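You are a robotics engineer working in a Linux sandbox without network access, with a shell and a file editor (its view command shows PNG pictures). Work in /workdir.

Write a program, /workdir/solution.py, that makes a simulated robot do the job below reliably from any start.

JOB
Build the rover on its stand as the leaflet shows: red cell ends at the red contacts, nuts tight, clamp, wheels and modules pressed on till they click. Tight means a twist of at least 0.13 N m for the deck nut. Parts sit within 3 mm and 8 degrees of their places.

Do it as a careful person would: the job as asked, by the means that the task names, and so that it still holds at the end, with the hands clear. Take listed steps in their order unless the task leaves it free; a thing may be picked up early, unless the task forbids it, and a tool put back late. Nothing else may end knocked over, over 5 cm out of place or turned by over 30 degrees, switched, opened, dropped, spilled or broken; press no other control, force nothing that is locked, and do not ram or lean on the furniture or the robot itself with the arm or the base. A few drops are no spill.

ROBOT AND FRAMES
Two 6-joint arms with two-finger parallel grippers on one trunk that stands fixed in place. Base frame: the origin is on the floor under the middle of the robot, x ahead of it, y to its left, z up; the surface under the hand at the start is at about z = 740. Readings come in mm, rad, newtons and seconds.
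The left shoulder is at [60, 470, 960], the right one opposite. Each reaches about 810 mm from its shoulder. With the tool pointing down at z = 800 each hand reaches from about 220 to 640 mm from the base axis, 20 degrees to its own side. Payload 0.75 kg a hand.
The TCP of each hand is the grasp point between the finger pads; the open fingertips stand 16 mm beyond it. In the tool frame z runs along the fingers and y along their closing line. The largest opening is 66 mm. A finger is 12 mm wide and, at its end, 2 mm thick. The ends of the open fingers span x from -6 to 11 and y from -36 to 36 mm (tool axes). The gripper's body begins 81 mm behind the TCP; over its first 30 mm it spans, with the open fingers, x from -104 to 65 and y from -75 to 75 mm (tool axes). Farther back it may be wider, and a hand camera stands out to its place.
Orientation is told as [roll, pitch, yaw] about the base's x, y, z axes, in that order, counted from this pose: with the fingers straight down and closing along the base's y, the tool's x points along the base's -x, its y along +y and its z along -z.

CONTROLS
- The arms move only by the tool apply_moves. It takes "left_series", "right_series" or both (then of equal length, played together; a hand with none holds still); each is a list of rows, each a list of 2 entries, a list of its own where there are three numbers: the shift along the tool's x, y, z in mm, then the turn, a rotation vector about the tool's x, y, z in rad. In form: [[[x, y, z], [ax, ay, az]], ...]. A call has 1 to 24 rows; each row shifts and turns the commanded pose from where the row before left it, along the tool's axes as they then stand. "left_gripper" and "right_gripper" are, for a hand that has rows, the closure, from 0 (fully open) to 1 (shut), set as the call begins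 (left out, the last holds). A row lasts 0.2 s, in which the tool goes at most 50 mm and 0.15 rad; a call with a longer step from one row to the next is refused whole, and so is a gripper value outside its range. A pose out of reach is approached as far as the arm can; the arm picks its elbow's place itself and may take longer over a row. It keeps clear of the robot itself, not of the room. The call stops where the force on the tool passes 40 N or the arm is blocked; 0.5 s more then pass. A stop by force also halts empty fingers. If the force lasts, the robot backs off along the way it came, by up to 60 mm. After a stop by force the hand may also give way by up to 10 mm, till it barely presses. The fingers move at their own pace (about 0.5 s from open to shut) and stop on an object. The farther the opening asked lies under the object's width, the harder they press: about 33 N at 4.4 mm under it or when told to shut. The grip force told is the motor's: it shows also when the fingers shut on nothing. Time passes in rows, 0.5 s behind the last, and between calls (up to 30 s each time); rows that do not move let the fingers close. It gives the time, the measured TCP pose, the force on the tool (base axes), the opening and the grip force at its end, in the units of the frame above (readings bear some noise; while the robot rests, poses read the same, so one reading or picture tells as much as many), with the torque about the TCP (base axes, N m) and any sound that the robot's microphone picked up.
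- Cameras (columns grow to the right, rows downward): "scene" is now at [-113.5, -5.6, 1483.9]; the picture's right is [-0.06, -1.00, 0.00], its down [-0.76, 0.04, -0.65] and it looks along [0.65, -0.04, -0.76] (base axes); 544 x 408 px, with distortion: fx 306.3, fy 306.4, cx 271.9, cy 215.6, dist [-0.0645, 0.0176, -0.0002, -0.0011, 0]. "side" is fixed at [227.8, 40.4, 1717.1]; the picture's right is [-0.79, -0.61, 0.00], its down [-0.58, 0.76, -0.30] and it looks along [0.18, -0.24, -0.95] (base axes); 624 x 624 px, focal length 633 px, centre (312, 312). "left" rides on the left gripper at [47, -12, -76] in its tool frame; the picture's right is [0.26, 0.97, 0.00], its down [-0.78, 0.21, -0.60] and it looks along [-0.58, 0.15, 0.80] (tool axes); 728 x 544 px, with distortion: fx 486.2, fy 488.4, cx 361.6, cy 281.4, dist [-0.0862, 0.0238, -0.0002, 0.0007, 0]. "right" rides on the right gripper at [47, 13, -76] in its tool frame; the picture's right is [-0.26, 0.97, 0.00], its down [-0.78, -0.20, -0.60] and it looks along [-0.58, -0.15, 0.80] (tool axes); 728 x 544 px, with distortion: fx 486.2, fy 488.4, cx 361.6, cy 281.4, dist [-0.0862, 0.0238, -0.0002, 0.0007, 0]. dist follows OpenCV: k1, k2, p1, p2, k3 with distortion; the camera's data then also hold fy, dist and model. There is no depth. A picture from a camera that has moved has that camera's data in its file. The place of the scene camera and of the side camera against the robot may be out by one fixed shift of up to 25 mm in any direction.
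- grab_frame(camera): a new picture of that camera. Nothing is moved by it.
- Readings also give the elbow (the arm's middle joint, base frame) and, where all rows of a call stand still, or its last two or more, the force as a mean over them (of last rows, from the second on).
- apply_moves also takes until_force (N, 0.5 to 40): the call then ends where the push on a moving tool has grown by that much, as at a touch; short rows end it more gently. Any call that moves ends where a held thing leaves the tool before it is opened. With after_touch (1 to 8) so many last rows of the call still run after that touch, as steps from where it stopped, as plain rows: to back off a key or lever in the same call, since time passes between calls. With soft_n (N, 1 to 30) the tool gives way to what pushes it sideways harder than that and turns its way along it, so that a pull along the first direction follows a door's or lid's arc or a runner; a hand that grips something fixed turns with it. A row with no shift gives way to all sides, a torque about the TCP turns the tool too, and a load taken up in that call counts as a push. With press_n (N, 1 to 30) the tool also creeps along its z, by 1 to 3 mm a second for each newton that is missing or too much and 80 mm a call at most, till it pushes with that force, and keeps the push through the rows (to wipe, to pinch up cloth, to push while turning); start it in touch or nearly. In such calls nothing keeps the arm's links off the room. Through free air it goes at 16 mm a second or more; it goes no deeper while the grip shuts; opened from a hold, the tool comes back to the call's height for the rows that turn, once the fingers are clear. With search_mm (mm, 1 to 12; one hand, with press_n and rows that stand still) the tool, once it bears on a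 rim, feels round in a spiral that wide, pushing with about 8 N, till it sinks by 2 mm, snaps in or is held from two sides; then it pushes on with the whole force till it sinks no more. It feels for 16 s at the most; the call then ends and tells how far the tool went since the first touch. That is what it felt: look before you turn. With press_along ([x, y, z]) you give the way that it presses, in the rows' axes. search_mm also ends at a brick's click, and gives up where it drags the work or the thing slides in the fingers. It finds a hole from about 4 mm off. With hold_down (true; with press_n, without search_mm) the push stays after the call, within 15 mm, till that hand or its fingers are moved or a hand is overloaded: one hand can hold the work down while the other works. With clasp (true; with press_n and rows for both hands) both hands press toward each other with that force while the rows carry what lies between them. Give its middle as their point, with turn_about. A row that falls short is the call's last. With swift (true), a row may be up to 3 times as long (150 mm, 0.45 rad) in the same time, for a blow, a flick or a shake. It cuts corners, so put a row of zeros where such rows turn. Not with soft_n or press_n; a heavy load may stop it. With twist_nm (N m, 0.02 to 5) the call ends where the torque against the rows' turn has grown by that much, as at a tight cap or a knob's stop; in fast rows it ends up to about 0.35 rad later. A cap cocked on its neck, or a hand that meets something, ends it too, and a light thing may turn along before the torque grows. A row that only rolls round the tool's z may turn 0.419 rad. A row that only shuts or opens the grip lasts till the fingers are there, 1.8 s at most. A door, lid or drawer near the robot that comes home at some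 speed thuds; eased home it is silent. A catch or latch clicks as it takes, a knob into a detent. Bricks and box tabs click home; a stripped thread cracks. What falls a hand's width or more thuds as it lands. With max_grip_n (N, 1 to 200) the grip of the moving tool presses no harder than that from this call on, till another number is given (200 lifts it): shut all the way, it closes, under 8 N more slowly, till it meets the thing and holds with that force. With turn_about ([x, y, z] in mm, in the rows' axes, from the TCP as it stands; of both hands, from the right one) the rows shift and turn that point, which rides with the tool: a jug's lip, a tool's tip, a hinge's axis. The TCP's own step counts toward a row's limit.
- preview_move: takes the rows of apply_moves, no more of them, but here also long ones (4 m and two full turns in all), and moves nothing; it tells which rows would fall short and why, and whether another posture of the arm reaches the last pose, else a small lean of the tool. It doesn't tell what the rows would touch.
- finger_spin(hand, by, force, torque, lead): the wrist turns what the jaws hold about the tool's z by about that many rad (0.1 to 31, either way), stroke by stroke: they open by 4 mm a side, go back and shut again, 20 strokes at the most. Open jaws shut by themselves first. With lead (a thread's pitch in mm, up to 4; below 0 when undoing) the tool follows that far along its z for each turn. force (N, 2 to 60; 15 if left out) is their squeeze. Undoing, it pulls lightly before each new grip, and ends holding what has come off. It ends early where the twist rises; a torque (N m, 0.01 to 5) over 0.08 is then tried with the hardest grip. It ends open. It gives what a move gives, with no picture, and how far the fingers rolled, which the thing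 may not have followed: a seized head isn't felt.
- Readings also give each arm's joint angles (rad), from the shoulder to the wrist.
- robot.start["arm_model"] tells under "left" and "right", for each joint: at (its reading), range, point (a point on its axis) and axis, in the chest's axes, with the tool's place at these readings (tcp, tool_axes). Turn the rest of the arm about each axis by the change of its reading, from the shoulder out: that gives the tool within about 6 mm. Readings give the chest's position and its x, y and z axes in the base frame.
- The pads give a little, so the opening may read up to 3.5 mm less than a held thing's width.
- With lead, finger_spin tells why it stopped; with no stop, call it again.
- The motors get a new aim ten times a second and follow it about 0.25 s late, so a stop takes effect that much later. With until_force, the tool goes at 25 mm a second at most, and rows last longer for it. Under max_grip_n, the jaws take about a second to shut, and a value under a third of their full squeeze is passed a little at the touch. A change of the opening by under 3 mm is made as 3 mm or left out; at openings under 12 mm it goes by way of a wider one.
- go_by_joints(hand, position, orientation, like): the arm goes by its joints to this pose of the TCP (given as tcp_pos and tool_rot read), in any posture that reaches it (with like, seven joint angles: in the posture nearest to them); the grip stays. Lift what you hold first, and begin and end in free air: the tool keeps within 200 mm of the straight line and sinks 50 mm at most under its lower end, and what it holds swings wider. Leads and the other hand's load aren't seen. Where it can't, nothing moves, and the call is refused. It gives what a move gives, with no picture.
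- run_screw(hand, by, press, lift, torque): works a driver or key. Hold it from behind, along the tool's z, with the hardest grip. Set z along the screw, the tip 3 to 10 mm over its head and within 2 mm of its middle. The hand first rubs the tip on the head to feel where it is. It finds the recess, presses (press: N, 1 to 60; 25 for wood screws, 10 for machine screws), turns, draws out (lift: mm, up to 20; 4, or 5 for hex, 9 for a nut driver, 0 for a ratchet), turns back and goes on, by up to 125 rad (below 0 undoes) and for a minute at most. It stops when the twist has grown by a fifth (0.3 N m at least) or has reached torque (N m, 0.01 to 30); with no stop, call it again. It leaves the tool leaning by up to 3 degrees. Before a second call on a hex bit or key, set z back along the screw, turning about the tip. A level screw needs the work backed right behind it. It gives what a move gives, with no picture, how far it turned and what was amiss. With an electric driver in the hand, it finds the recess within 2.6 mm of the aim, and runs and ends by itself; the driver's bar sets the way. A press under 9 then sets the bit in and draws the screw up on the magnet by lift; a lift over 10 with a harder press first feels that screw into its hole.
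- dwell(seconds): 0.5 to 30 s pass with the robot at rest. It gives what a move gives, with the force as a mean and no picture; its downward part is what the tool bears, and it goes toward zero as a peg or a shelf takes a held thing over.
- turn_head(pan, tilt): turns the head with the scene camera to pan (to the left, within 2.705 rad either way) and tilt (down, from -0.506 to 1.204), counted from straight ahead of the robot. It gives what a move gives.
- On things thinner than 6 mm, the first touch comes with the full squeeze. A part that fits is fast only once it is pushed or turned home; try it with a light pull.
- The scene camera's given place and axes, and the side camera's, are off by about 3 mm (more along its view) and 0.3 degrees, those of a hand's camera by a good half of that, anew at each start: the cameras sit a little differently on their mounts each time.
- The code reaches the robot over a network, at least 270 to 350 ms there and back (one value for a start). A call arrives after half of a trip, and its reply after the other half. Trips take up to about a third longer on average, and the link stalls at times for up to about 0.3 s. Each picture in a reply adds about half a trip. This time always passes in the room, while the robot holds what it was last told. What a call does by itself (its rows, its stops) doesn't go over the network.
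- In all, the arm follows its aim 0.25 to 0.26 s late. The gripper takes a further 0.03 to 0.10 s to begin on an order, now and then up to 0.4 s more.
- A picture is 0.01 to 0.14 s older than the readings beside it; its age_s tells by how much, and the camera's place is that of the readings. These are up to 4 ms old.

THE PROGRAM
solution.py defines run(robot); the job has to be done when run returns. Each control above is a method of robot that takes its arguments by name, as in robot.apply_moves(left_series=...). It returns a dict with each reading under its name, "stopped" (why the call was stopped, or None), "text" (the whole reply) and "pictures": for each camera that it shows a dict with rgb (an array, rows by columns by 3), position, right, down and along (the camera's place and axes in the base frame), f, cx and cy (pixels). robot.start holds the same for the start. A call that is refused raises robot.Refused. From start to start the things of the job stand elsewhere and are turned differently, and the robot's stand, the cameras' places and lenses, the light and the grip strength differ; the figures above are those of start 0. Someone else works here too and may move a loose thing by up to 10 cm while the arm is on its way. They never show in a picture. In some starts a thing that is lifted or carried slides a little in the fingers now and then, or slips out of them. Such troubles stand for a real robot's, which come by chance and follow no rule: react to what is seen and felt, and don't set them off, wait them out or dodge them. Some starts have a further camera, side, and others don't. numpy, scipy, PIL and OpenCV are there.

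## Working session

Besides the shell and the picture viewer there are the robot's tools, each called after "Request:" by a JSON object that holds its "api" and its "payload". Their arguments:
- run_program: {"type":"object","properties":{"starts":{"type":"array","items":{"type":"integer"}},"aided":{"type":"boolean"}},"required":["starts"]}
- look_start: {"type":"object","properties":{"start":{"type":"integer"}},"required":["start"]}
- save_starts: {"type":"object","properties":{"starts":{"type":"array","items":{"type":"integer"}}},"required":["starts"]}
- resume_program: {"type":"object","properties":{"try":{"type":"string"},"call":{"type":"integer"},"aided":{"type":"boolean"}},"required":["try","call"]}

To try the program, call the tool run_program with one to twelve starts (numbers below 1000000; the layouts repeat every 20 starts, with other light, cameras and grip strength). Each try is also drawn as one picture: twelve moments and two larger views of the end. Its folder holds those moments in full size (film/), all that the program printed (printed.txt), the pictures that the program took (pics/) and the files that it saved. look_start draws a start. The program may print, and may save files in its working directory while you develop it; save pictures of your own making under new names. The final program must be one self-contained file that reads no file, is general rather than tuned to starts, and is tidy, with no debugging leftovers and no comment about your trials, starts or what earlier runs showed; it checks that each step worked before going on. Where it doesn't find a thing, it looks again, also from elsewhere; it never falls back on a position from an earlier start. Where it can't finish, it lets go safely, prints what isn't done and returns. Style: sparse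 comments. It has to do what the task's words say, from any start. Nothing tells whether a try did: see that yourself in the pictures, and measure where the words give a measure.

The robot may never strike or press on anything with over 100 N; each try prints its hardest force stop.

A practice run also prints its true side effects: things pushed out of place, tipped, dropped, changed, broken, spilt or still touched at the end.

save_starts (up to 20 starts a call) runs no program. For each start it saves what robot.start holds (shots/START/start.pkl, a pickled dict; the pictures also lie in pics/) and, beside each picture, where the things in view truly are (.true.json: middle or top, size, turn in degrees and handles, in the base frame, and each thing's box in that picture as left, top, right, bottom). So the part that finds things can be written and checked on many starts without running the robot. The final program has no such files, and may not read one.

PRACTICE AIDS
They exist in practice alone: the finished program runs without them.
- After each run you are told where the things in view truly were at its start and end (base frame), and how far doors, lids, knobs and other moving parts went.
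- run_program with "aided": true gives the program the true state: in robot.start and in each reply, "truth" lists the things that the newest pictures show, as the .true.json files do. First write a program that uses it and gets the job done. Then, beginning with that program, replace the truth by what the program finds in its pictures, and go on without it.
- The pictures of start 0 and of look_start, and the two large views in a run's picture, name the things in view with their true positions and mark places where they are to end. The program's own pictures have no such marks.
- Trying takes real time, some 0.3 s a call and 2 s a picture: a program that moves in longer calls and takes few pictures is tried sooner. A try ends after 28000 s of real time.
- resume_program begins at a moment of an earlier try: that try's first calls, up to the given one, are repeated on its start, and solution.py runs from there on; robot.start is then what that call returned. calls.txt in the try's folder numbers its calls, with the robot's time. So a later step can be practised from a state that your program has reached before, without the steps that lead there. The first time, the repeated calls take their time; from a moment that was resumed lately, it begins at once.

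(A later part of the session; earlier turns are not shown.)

```bash
cd /workdir && sed -n 782,957p solution.py; sed -n 1060,1282p solution.py
```

```text
# ---------------------------------------------------------------- the kit

GREY, GREEN, BLUE, RED, BLACK = (147, 149, 152), (83, 121, 102), (58, 88, 140), (188, 64, 60), (40, 40, 42)
WHITE, GOLD, STEEL, CREAM = (215, 213, 208), (200, 165, 80), (215, 215, 210), (222, 220, 212)
YELLOW, ORANGE, BRASS, PURPLE = (222, 182, 55), (225, 150, 58), (200, 165, 90), (85, 60, 130)
BOARD, NAVY, SLATE, DARK, CHIP = (55, 110, 77), (25, 45, 55), (45, 75, 115), (52, 50, 51), (60, 61, 65)
THREADED = (90, 90, 85)
BOTH = (-1, 1)
TABLE_Z, FLOOR_Z, STUD_TOP, MAT_X, MAT_Y = -8., 24.1, 67.2, (-135.4, 133.4), 350.
STUDS = [(73.05, -34.), (73.05, 34.), (-73.05, -44.), (-73.05, 44.)]
CELL_SEATS = {-21.: -1, -57.: 1}
HOLDER = (19., -308.4)


def around(middle, half):
    return middle - half, middle + half


def disc(at, z, radius, colour):
    return rod(at, around(z, .04), radius, colour)


def socket(x, y, height, wall=2.):
    long_x = (x[0] - wall, x[1] + wall)
    return sum([box(long_x, (v, v + s * wall), (0, height), DARK) + box((u, u + s * wall), y, (0, height), DARK)
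                for u, v, s in zip(x, y, BOTH)], [])


def stud(at, base):
    return (rod(at, (53.7 - base, 65.3 - base), 2.45, THREADED) + rod(at, (65.3 - base, 67.15 - base), 1.5, THREADED)
            + disc(at, STUD_TOP - base, 1.5, WHITE))


def mat_solids():
    s = plate(MAT_X, around(0, MAT_Y), (TABLE_Z, 0), 10, GREY) + outline((-132.4, 130.1), around(0, 346.4), GOLD)
    fields = [(85.8, 112.1, -220.1, -110.5), (72.9, 109.3, -330.3, -294.7), (-4.3, 64.1, -267.3, -201.6),
              (.9, 33.2, -336.5, -280.7), (-114.4, -32, -277.3, -193.4), (47, 123.2, 111.2, 189.2),
              (-120.4, -82.1, 258.5, 322.2), (-120.4, -82.1, 195.5, 235.2)]
    for side in BOTH:
        fields += [(-51.2, 21.2, *around(side * 146.2, 26)), (-115.2, -62.9, *around(side * 142.1, 19.9))]
        for way in BOTH:
            s += box(around(-89 + way * 19.1, 2.4), around(side * 142.2, 11), (0, 4), DARK)
            s += rod((30.1 + way * 21, -234.3 + side * 19), (0, 14), 2.2, (110, 110, 105))
            for x in (65.2, 105.2):
                s += box(around(x + way * 10.9, 2.3), around(150.2 + side * 24, 4), (0, 5.8), DARK)
    s += sum([box(around(x, 4), around(275, 39.5), (0, 12.2), DARK) for x in (-28.5, 70)], [])
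    s += socket(around(HOLDER[0], 5), around(HOLDER[1], 11), 7, 3)
    return s + sum([outline(f[:2], f[2:], WHITE) for f in fields], [])


def chassis_solids():
    z = FLOOR_Z
    s = plate((-83, 83), (-55, 55), (20.1, z), 8.4, BLUE) + plate((38.05, 50.05), (-18, 18), (z, 45.3), 2, BLUE)
    for x in (1., 69.1):
        s += rod((x, 0), (z, 29), 2.6, STEEL) + disc((x, 0), z, 4.1, BLACK)
    for at in STUDS:
        s += rod(at, (z, 53.7), 2.35, BLUE) + stud(at, 0)
    for g in BOTH:
        s += box((-5.4, -2.5), (g * 26.5, g * 53.7), (z, 32.4), BLUE)
        s += box((58.5, 61.5), (g * 26.5, g * 53.7), (z, 32.4), BLUE)
        s += box((-2.5, 58.5), (g * 26.5, g * 29.6), (z, 37), BLUE)
        s += box((-2.5, 58.5), (g * 50.4, g * 53.7), (z, 29.2), BLUE)
        s += rod((44.05, g * 12), (45.3, 52.5), 2.4, BLUE)
        for x, red in CELL_SEATS.items():
            s += box(around(x, 12), (g * 33.1, g * 36.2), (z, 38.9), RED if g == red else BLACK)
            for way in BOTH:
                s += box(around(x + way * 10.9, 1.3), (g * 19, g * 29), (z, 34.4), BLUE)
    return s


def deck_solids():
    s = plate((-83, 83), (-55, 55), (-2, 0), 8, BOARD) + box(around(45, 3.6), around(-42.2, 3.6), (0, 1), CHIP)
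    s += rod((-1, 0), (0, 22.1), 7.8, NAVY) + disc((-1, 0), 22.1, 7, WHITE)
    s += rod((-9, -34), (0, 4.9), 10, DARK) + disc((-9, -34), 4.9, 7.4, BOARD)
    for x, y, half_x, half_y, height in ((54.5, 0, 2.9, 21.4, 4.3), (31.5, 0, 2.9, 25.4, 4.3), (1.5, 33, 2.9, 9.4, 4.3),
                                         (-19.5, 33, 2.9, 13.4, 4.3), (-61, 0, 4.4, 10.4, 5.8)):
        s += socket(around(x, half_x), around(y, half_y), height)
    return s + sum([disc(at, 0, 3.1, DARK) for at in STUDS], [])


def module_solids(half_x, half_y, rows, long_row, short_row, colour):
    return (plate(around(0, half_x), around(0, half_y), (-1.5, 0), 1.5, colour)
            + box(around(-rows, 2.5), around(0, long_row), (-13.5, -1.5), DARK)
            + box(around(rows, 2.5), around(0, short_row), (-13.5, -1.5), DARK))


class Kind:
    """A sort of part. A round one has its axis along z.

    rests: the part's directions that can point up when it lies on the table; the usual ones first.
    pinches: middle, closing direction and width of each way to hold it; the weak ones only serve to carry it.
    flips: turns that leave it as it was.
    """

    def __init__(self, name, shape, colour, rests, pinches, flips=(), round_=False, weak=()):
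        self.name, self.shape, self.colour, self.round = name, shape, colour, round_
        self.rests = [unit(np.array(r, float)) for r in rests]
        self.pinches, self.firm, self.flips = [*pinches, *weak], len(pinches), [np.eye(3), *flips]
        self.size, self.girth = norm(shape.hull).max(), np.median(np.ptp(shape.hull, axis=0))

    def alike(self, T, spins=24):
        """The poses that put the part just where T does."""
        turns = [np.eye(3)]
        if self.round:
            level = heading(T[2, :2]) if norm(T[2, :2]) > .02 else -heading(T[:2, 0]) * np.sign(T[2, 2])
            turns = [rz(level + a) for a in np.arange(spins) * 2 * PI / spins]
        return np.array([T @ pose(R=R @ F) for R in turns for F in self.flips])

    def nearest(self, T, like):
        """The pose alike to T that is turned least from another."""
        poses = [T @ pose(R=F) for F in self.flips]
        if self.round:
            poses = [pose(P[:3, 3], swing(like[:3, 2], P[:3, 2]) @ like[:3, :3]) for P in poses]
        return max(poses, key=lambda P: np.trace(P[:3, :3].T @ like[:3, :3]))

    def levelled(self, T):
        """The pose turned the least so that the part can rest in it."""
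        rest = max([F @ r for r in self.rests for F in self.flips], key=lambda r: r @ T[2, :3])
        if self.round and abs(rest[2]) < .99:
            rest = rz(heading(T[2, :2])) @ rest
        return pose(T[:3, 3], swing(T[:3, :3] @ rest, EZ) @ T[:3, :3])

    def off(self, T, goal):
        """Distance and angle between two poses of the part."""
        d = change(self.nearest(goal, T), T)
        return norm(d[:3]), norm(d[3:])


MAT, CHASSIS = Shape(mat_solids()), Shape(chassis_solids())
STATION = Shape(mat_solids() + chassis_solids())
TABLE = Shape(box((-203, 600), (-900, 900), (-38, TABLE_Z), GREEN))
BENCH = Shape(mat_solids() + chassis_solids(), box((-200, 165), (-430, 430), (-20, TABLE_Z), GREEN))
STAND = Shape(box((-42, 77), (-45, 45), (0, 20), BLACK))
SURROUNDS = Shape([(BOX, np.array([165., 0, TABLE_Z]) + ry(.3) @ [80, 0, 170], ry(.3), np.array([80., 250, 170]), WHITE)]
                  + box((168, 330), (255, 600), (TABLE_Z, 45), DARK) + box((200, 330), (-600, -255), (TABLE_Z, 45), DARK))

BODY = Kind('chassis', CHASSIS, BLUE, [EZ], [((*at, 33), EX, 4.7) for at in STUDS[2:]])
MOTOR = Kind('motor', Shape(box((-26, 14), (-10, 10), (-11, 11), YELLOW) + rod((0, 0), (-17.3, -8), 4.9, YELLOW, 'y')
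                            + rod((0, 0), (-27.8, -16), 3, WHITE, 'y'),
                            rod((0, 0), (-42.3, -26), 9.9, STEEL, 'x') + rod((0, 0), (-46.2, -42.3), 9.9, DARK, 'x'), 1.2),
             YELLOW, [EZ, -EZ, -EY], [((x, 0, z), EY, 20) for x in (-12, -2) for z in (-7.5, -5, 0, 5, 7.5)]
             + [((-18, 0, 0), EZ, 22)])
WHEEL = Kind('wheel', Shape(rod((0, 0), (-8, 8), 25.9, DARK) + disc((0, 0), 8, 20, CREAM) + disc((0, 0), -8, 20, CREAM)
                            + disc((0, 0), 8.05, 4, GREY) + disc((0, 0), -8.05, 7, (235, 130, 85)), bevel=1.5),
             DARK, [EX, EZ, -EZ], [((0, 0, 0), EY, 51.5)], round_=True)
CELL = Kind('cell', Shape(rod((0, 0), (-32.3, 21), 9, ORANGE) + rod((0, 0), (21, 32.3), 9, RED)
                          + disc((0, 0), 32.3, 4.2, STEEL) + disc((0, 0), -32.3, 6.9, STEEL)),
            ORANGE, [EX, EZ, -EZ], [((0, 0, z), EY, 18) for z in (0, -8, 8)], round_=True)
CLAMP = Kind('clamp', Shape(plate((-7.05, 7.05), (-49.1, 49.1), (-5, 5), 3.4, CREAM)
                            + sum([disc((0, 12 * s), 5 * t, 2.9, DARK) for s in BOTH for t in BOTH], [])),
             CREAM, [EZ, EX], [((0, y, 0), EX, 14.1) for y in (0, -14, 14)] + [((0, 0, 0), EZ, 10)],
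             [rx(PI), ry(PI), rz(PI)], weak=[((0, 34 * s, 0), EX, 14.1) for s in BOTH])
SPACER = Kind('spacer', Shape(rod((0, 0), (-17, 17), 6.5, BRASS)
                              + sum([disc((0, 0), 17 * s, 3.3, (45, 30, 8)) for s in BOTH], [])),
              BRASS, [EZ, EX], [((0, 0, z), EY, 13) for z in (4, 10)], [rx(PI)], True)
NUT = Kind('nut', Shape(rod((0, 0), (-4.1, 4.1), 10.9, DARK) + rod((0, 0), (-8, -4.1), 6.8, BRASS)
                        + sum([disc((0, 0), z, 2.8, (42, 32, 12)) for z in (-8, 4.1)], []), bevel=1.),
           DARK, [EZ, -EZ, EX], [((0, 0, z), EY, 21.8) for z in (0, 2)], round_=True, weak=[((0, 0, -2.4), EY, 21.8)])
DECK = Kind('deck', Shape(deck_solids()), BOARD, [EZ], [((-1, 0, 13), rz(a)[:, 0], 15.8) for a in np.arange(12) * PI / 12])
CONTROLLER = Kind('controller', Shape(
    module_solids(14, 26, 11.5, 25, 21, PURPLE) + box((-3.7, 3.7), (17, 25), (0, 3.2), STEEL)
    + box((-6.4, 6.4), (-24, -14.2), (0, 2.5), STEEL) + box(around(0, 4.4), around(2, 4.4), (0, 1), CHIP, PI / 4)),
    PURPLE, [EZ, -EZ, EX, -EX], [((0, 0, -3.5), EX, 28), ((0, 0, -1), EY, 52)])
DRIVER = Kind('driver', Shape(module_solids(13, 14, 10.5, 13, 9, RED) + box((-6.4, 6.4), (-2.5, 10.5), (0, 8.3), DARK)
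                              + rod((0, -9), (0, 7), 2.9, WHITE)),
              RED, [EZ, EX, -EX, EY, -EY, -EZ], [((0, 0, -3.5), EX, 26), ((0, 0, -1), EY, 28)])
SOUNDER = Kind('sounder', Shape(rod((0, 0), (-6, 6), 11, CREAM) + rod((0, 0), (-11.5, -5), 6.9, DARK)
                                + disc((0, 0), 6, 6, GOLD) + disc((0, 0), 6.05, 1.8, DARK), bevel=1.),
               CREAM, [EZ, EX, -EZ], [((0, 0, 0), EY, 22)], round_=True)
RANGE = Kind('range sensor', Shape(turned(plate((-11, 11), (-22.5, 22.5), (-1.6, 0), 1.8, SLATE), ry(PI / 2))
                                   + box((-7.4, .6), (-10, 10), (-25, -11), DARK)
                                   + sum([rod((13 * s, 0), (-11, -1.6), 8, STEEL, 'x') for s in BOTH], [])),
             SLATE, [EX, -EX, EZ], [((-.8, 0, 2), EY, 45)])


# ---------------------------------------------------------------- what is known of the bench
def heights(shape, placed):
    """Lowest corner and cells of a placed shape's height map, at 1 mm."""
    T = np.frombuffer(placed).reshape(4, 4)
    P, scene = apply(T, shape.hull), Scene([(shape, T)])
    low = np.maximum(np.floor(P[:, :2].min(0)), Relief.CORNER).astype(int)
    size = np.maximum(np.minimum(np.ceil(P[:, :2].max(0)) + 1, Relief.CORNER + Relief.SIZE).astype(int) - low, 1)
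    cells, eye = np.c_[np.indices(size).reshape(2, -1).T + low, np.zeros(size.prod())], np.array([0, 0, 1e6])
    z = []
    for chunk in np.array_split(unit(cells - eye), 1 + len(cells) // 8000):
        reach, which, _ = scene.cast(eye, chunk)
        z.append(np.where(which >= 0, eye[2] + reach * chunk[:, 2], TABLE_Z))
    return low - Relief.CORNER, np.concatenate(z).reshape(size).astype(np.float32)


class Relief:
    """The height of the highest thing over each spot of the bench, and within some distances of it."""
    CORNER, SIZE = np.array([-380, -600]), np.array([720, 1200])
    WIDENED = (0, 1, 3, 6, 11, 17)

    def __init__(self, bodies):
        z = np.full(self.SIZE, TABLE_Z, np.float32)
        for shape, T in bodies:
            (i, j), patch = heights(shape, T.tobytes())
            window = z[i:i + patch.shape[0], j:j + patch.shape[1]]
            np.maximum(window, patch[:window.shape[0], :window.shape[1]], out=window)
        layers = [z]
        for r in np.diff(self.WIDENED):
            layers.append(cv2.dilate(layers[-1], (norm(np.indices((2 * r + 1,) * 2).T - r) < r + .3).astype(np.uint8)))
        self.layers = np.array(layers)

    def under(self, P, layer=0):
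        i, j = (np.clip((P[..., k] - self.CORNER[k] + .5).astype(int), 0, self.SIZE[k] - 1) for k in (0, 1))
        return self.layers[layer, i, j]

    def dropped(self, shape, T):
        P = apply(T, shape.points)
        return shifted(T, EZ * (self.under(P) - P[:, 2]).max())


class Part:
    def __init__(self, kind, T, views=()):
        self.kind, self.T, self.views = kind, T, list(views)
        self.merit = self.weight = 0.
        self.seat = None

    @property
    def body(self):
        return self.kind.shape, self.T


def world_spread(T, shift, turn):
    """Covariance, in a pose's own axes, of shifts and turns along the station's axes."""
    A = adjoint(pose(R=T[:3, :3].T))
    return A @ spread(shift, turn) @ A.T


class Finder:
    """Finds loose parts in pictures: by colour, then by colour patterns, then by edges."""
    CELL, LEAST, FAINT = 4, .2, .09

    def __init__(self):
        self.table, self.depth = ORIGIN, 150
        self.mat, self.ground = Relief([(MAT, ORIGIN)]), Relief([(STATION, ORIGIN)])

    @property
    def fixed(self):
        return [(MAT, ORIGIN), (TABLE, self.table), (STAND, ORIGIN)]

    def dropped(self, kind, T):
        """Where a part comes to lie: on the rover if its middle is over it, else on the mat."""
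        return (self.ground if self.ground.under(T[:3, 3]) > self.mat.under(T[:3, 3]) else self.mat).dropped(kind.shape, T)

    def prepare(self, view, bodies):
        """Evens out a picture's light, and notes how well the known things explain it."""
        size = view.free.shape[1] // self.CELL, view.free.shape[0] // self.CELL
        uv = np.indices(size).T.reshape(-1, 2) * self.CELL + (self.CELL - 1) / 2
        scene, rays = Scene(self.fixed + bodies), view.rays(uv)
        reach, which, normal = scene.cast(view.T[:3, 3], rays)
        expected = tones(shaded(scene, which, normal)).reshape(*size[::-1], 3)
        seen = tones(cv2.resize(view.rgb, size, interpolation=cv2.INTER_AREA))
        view.spots = (view.T[:3, 3] + rays * reach[:, None]).reshape(expected.shape).astype(np.float32)
        x, y, z = np.moveaxis(apply(inv(self.table), view.spots), -1, 0)
        inside = ((x > -198) | (np.abs(z) < 1)) & (np.abs(y) < 455) & (x < np.where(y < -250, 195, self.depth))
        view.inside = inside & view.shows(uv).reshape(inside.shape)
        plain = view.inside & (normal[:, 2] > .9).reshape(inside.shape) & (expected[..., 0] > 4.3)
        light = np.median((seen - expected)[plain], 0) * np.ones_like(seen) if plain.any() else 0 * seen
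        for blur in (40, 14):
            weight = (plain * np.exp(-2 * misfit(seen - light, expected)))[..., None].astype(np.float32)
            smooth = cv2.GaussianBlur(np.dstack([(seen - expected - light) * weight, weight]), (0, 0), blur)
            light = light + smooth[..., :3] / (smooth[..., 3:] + .02)
        gain = np.exp(-light @ np.linalg.inv(TONES).T).astype(np.float32)
        view.gain, view.coarse = gain, tones(cv2.resize(view.rgb, size, interpolation=cv2.INTER_AREA) * gain)
        near = [np.roll(expected, shift, axis) for shift in (-1, 0, 1) for axis in (0, 1)]
        odd = (np.min([misfit(view.coarse, e, .045, .3, .09) for e in near], 0) * view.inside).astype(np.float32)
        view.unexplained = cv2.morphologyEx(np.minimum(odd, 2.5), cv2.MORPH_OPEN, np.ones((3, 3)))

    def explain(self, view, part):
        uv = view.project(apply(part.T, part.kind.shape.hull)) / self.CELL
        hull = cv2.convexHull(np.clip(uv, -999, 999).astype(np.int32))
        cv2.fillConvexPoly(view.unexplained, hull, 0)
        cv2.polylines(view.unexplained, [hull], True, 0, 3)

    def evidence(self, view, P, expected):
        """How much better the given tones explain a picture at some points than the known things do."""
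        uv = view.project(P)
        small = (uv + .5) / self.CELL - .5
        gain = sample(view.gain, small)
        unlike = unlikeness(tones(sample(view.rgb, uv) * gain), expected, 240 * gain)
        return np.maximum(sample(view.unexplained, small) - unlike, -.8) * view.shows(uv)

    def hints(self, kind, view):
        """Strengths and places of the patches that have a kind's colour."""
        like = np.min([unlikeness(view.coarse, np.array(kind.colour) * f, 240 * view.gain) for f in (1, .6)], 0)
        gain = np.maximum(view.unexplained - like, -.3) * view.inside
        width = kind.girth * view.focal[0] / self.CELL / max(view.T[2, 3], 100)
        gain = cv2.GaussianBlur(gain.astype(np.float32), (0, 0), width * .3)
        peaks = (gain == cv2.dilate(gain, np.ones((int(width) | 1,) * 2))) & (gain > .2) & view.inside
        P = view.spots[peaks]
        up = view.T[:3, 3] - P
        return zip(gain[peaks], P + up / up[:, 2:] * min(kind.girth * .6, 18))

    def guesses(self, kind, view, place):
        """The resting poses near a place whose colours suit a picture best."""
        eye, found = view.T[:3, 3], []
        grid = np.c_[np.indices((5, 5)).reshape(2, -1).T - 2, np.zeros(25)] * kind.size
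        leans = [np.eye(3)]
        for out, edge in ((EX, MAT_X[1]), (-EX, -MAT_X[0]), (EY, MAT_Y), (-EY, MAT_Y)):
            if -6 < place @ out - edge < kind.size + 4:
                leans += [rotation(np.cross(EZ, out) * a) for a in (.35, .7) if a * kind.girth < 18]
        for (n, rest), lean in itertools.product(enumerate(kind.rests), leans):
            for yaw in np.arange(1 if kind.round and abs(rest[2]) > .99 else 24) * PI / 12:
                if n and lean[2, 2] < 1 and kind.rests[n][2] < .99:
                    break
                T = pose(place, lean @ rz(yaw) @ swing(rest, EZ))
                for _ in range(2):
                    T = self.dropped(kind, T)
                    T = pose(eye + (place - eye) * (T[2, 3] - eye[2]) / (place[2] - eye[2]), T[:3, :3])
                P, expected, area = skin(kind.shape, T, eye, 13)
                shift = np.zeros(3)
                for pitch in (.35, .12, .04)[:2 + (kind.size > 40)]:
                    score = self.evidence(view, P + (shift + grid * pitch)[:, None], expected).sum(1) * area
                    shift = shift + grid[score.argmax()] * pitch
                found.append((score.max() * (1 - .05 * n), n, shifted(T, shift)))
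        found.sort(key=lambda f: -f[0])
        chosen = []
        for score, n, T in found:
            if score > .6 * found[0][0] and all(kind.off(T, other)[1] > .33 for _, other in chosen):
                if sum(m == n for m, _ in chosen) < 3:
                    chosen.append((n, self.dropped(kind, T)))
        return chosen[:6]

    def settle(self, kind, T, views, bodies, shift=3., turn=.15):
        """Fits a lying part; one that may lie flat is taken to."""
        others = self.fixed + bodies
        loose = Fit(kind.shape, T, spread(shift, turn), views, others, most=400)
        flat = kind.levelled(loose.T)
        sunk = self.dropped(kind, flat)
        lies = abs(sunk[2, 3] - flat[2, 3]) < 3 + 3 * (len(views) == 1)
        if lies:
            eye = views[-1].T[:3, 3]
            flat[:3, 3] = eye + (flat[:3, 3] - eye) * (sunk[2, 3] - eye[2]) / (flat[2, 3] - eye[2])
        tight = Fit(kind.shape, flat, world_spread(flat, [1.5, 1.5, .15 if lies else 2], [.003, .003, .1]), views,
                    others, most=400)
        return tight if tight.score > .9 * loose.score - 3 else loose

    def showing(self, kind, T, views, most=3):
        """The views that show a pose best, from different sides."""
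        P = apply(T, kind.shape.hull)
        worth = {v: v.shows(v.project(P)).mean() ** 2 / norm(v.T[:3, 3] - T[:3, 3]) for v in views
                 if v.shows(v.project(P)).mean() > .4}
        chosen = []
        while worth and len(chosen) < most:
            chosen.append(max(worth, key=worth.get))
            sight = chosen[-1].T[:3, 3] - T[:3, 3]
            worth = {v: w * min(1, angle(v.T[:3, 3] - T[:3, 3], sight) / .4) for v, w in worth.items() if v not in chosen}
        return chosen[::-1]

    def rate(self, kind, fit, views):
        """A part as fitted, with how well its edges and colours agree with the pictures."""
        skins = [skin(kind.shape, fit.T, v.T[:3, 3], 24) for v in views]
        gains = [self.evidence(v, P, expected) for v, (P, expected, _) in zip(views, skins)]
        part, gain = Part(kind, fit.T, views), np.concatenate(gains)
        part.merit = fit.share * np.clip(gain.sum() / max(np.count_nonzero(gain), 1), 0, 1.5) * (fit.count > 20)
        part.weight = fit.share ** 2 * sum(g.sum() * s[2] for g, s in zip(gains, skins)) / len(views) * (fit.count > 20)
        return part

    def identify(self, kind, view, place, views, bodies):
        """The likeliest part of a kind near a place."""
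        best, used = Part(kind, pose(place)), []
        while view not in used and len(used) < 2:
            used.append(view)
            for n, T in self.guesses(kind, view, place):
                chosen = self.showing(kind, T, views) or [view]
                part = self.rate(kind, self.settle(kind, T, chosen, bodies), chosen)
                part.weight *= 1 - .05 * n
                best = max(best, part, key=lambda p: p.weight)
            if best.merit > self.LEAST:
                place = apply(best.T, (kind.shape.hull.min(0) + kind.shape.hull.max(0)) / 2)
                view = ([v for v in best.views if v not in used] or [view])[-1]
        return best

    def search(self, kind, count, views, bodies, least, tries=5):
        """Up to so many parts of a kind that the known things don't account for."""
        hints = sorted([(s, P, v) for v in views for s, P in self.hints(kind, v)], key=lambda h: -h[0])
        tried, found, parts = [], [], []
        known = [Part(kind, T) for shape, T in bodies if shape is kind.shape]
        for _, place, view in hints:
            sure = [p for p in found if p.merit > .6]
            if len(sure) >= count or len(tried) >= count + tries:
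                break
            taken = any(norm(place - p.T[:3, 3]) <= kind.size + 3 for p in sure + known)
            if not taken and sum(norm(place - p) < 14 for p in tried) < 2:
                tried.append(place)
                found.append(self.identify(kind, view, place, views, bodies))
        for part in sorted([p for p in found if p.merit > least], key=lambda p: -p.merit):
            if len(parts) < count and all(norm(part.T[:3, 3] - p.T[:3, 3]) > .9 * kind.girth for p in parts + known):
                parts.append(part)
                for view in views:
                    self.explain(view, part)
        return parts


# ---------------------------------------------------------------- planning
```

```bash
cd /workdir && cp solution.py final_v2.py && for d in runs/042_* runs/038_*; do rm -rf $d/pics; done; df -h . | tail -1
```

```text
/dev/vda        252G   51G   31G  63% /
```

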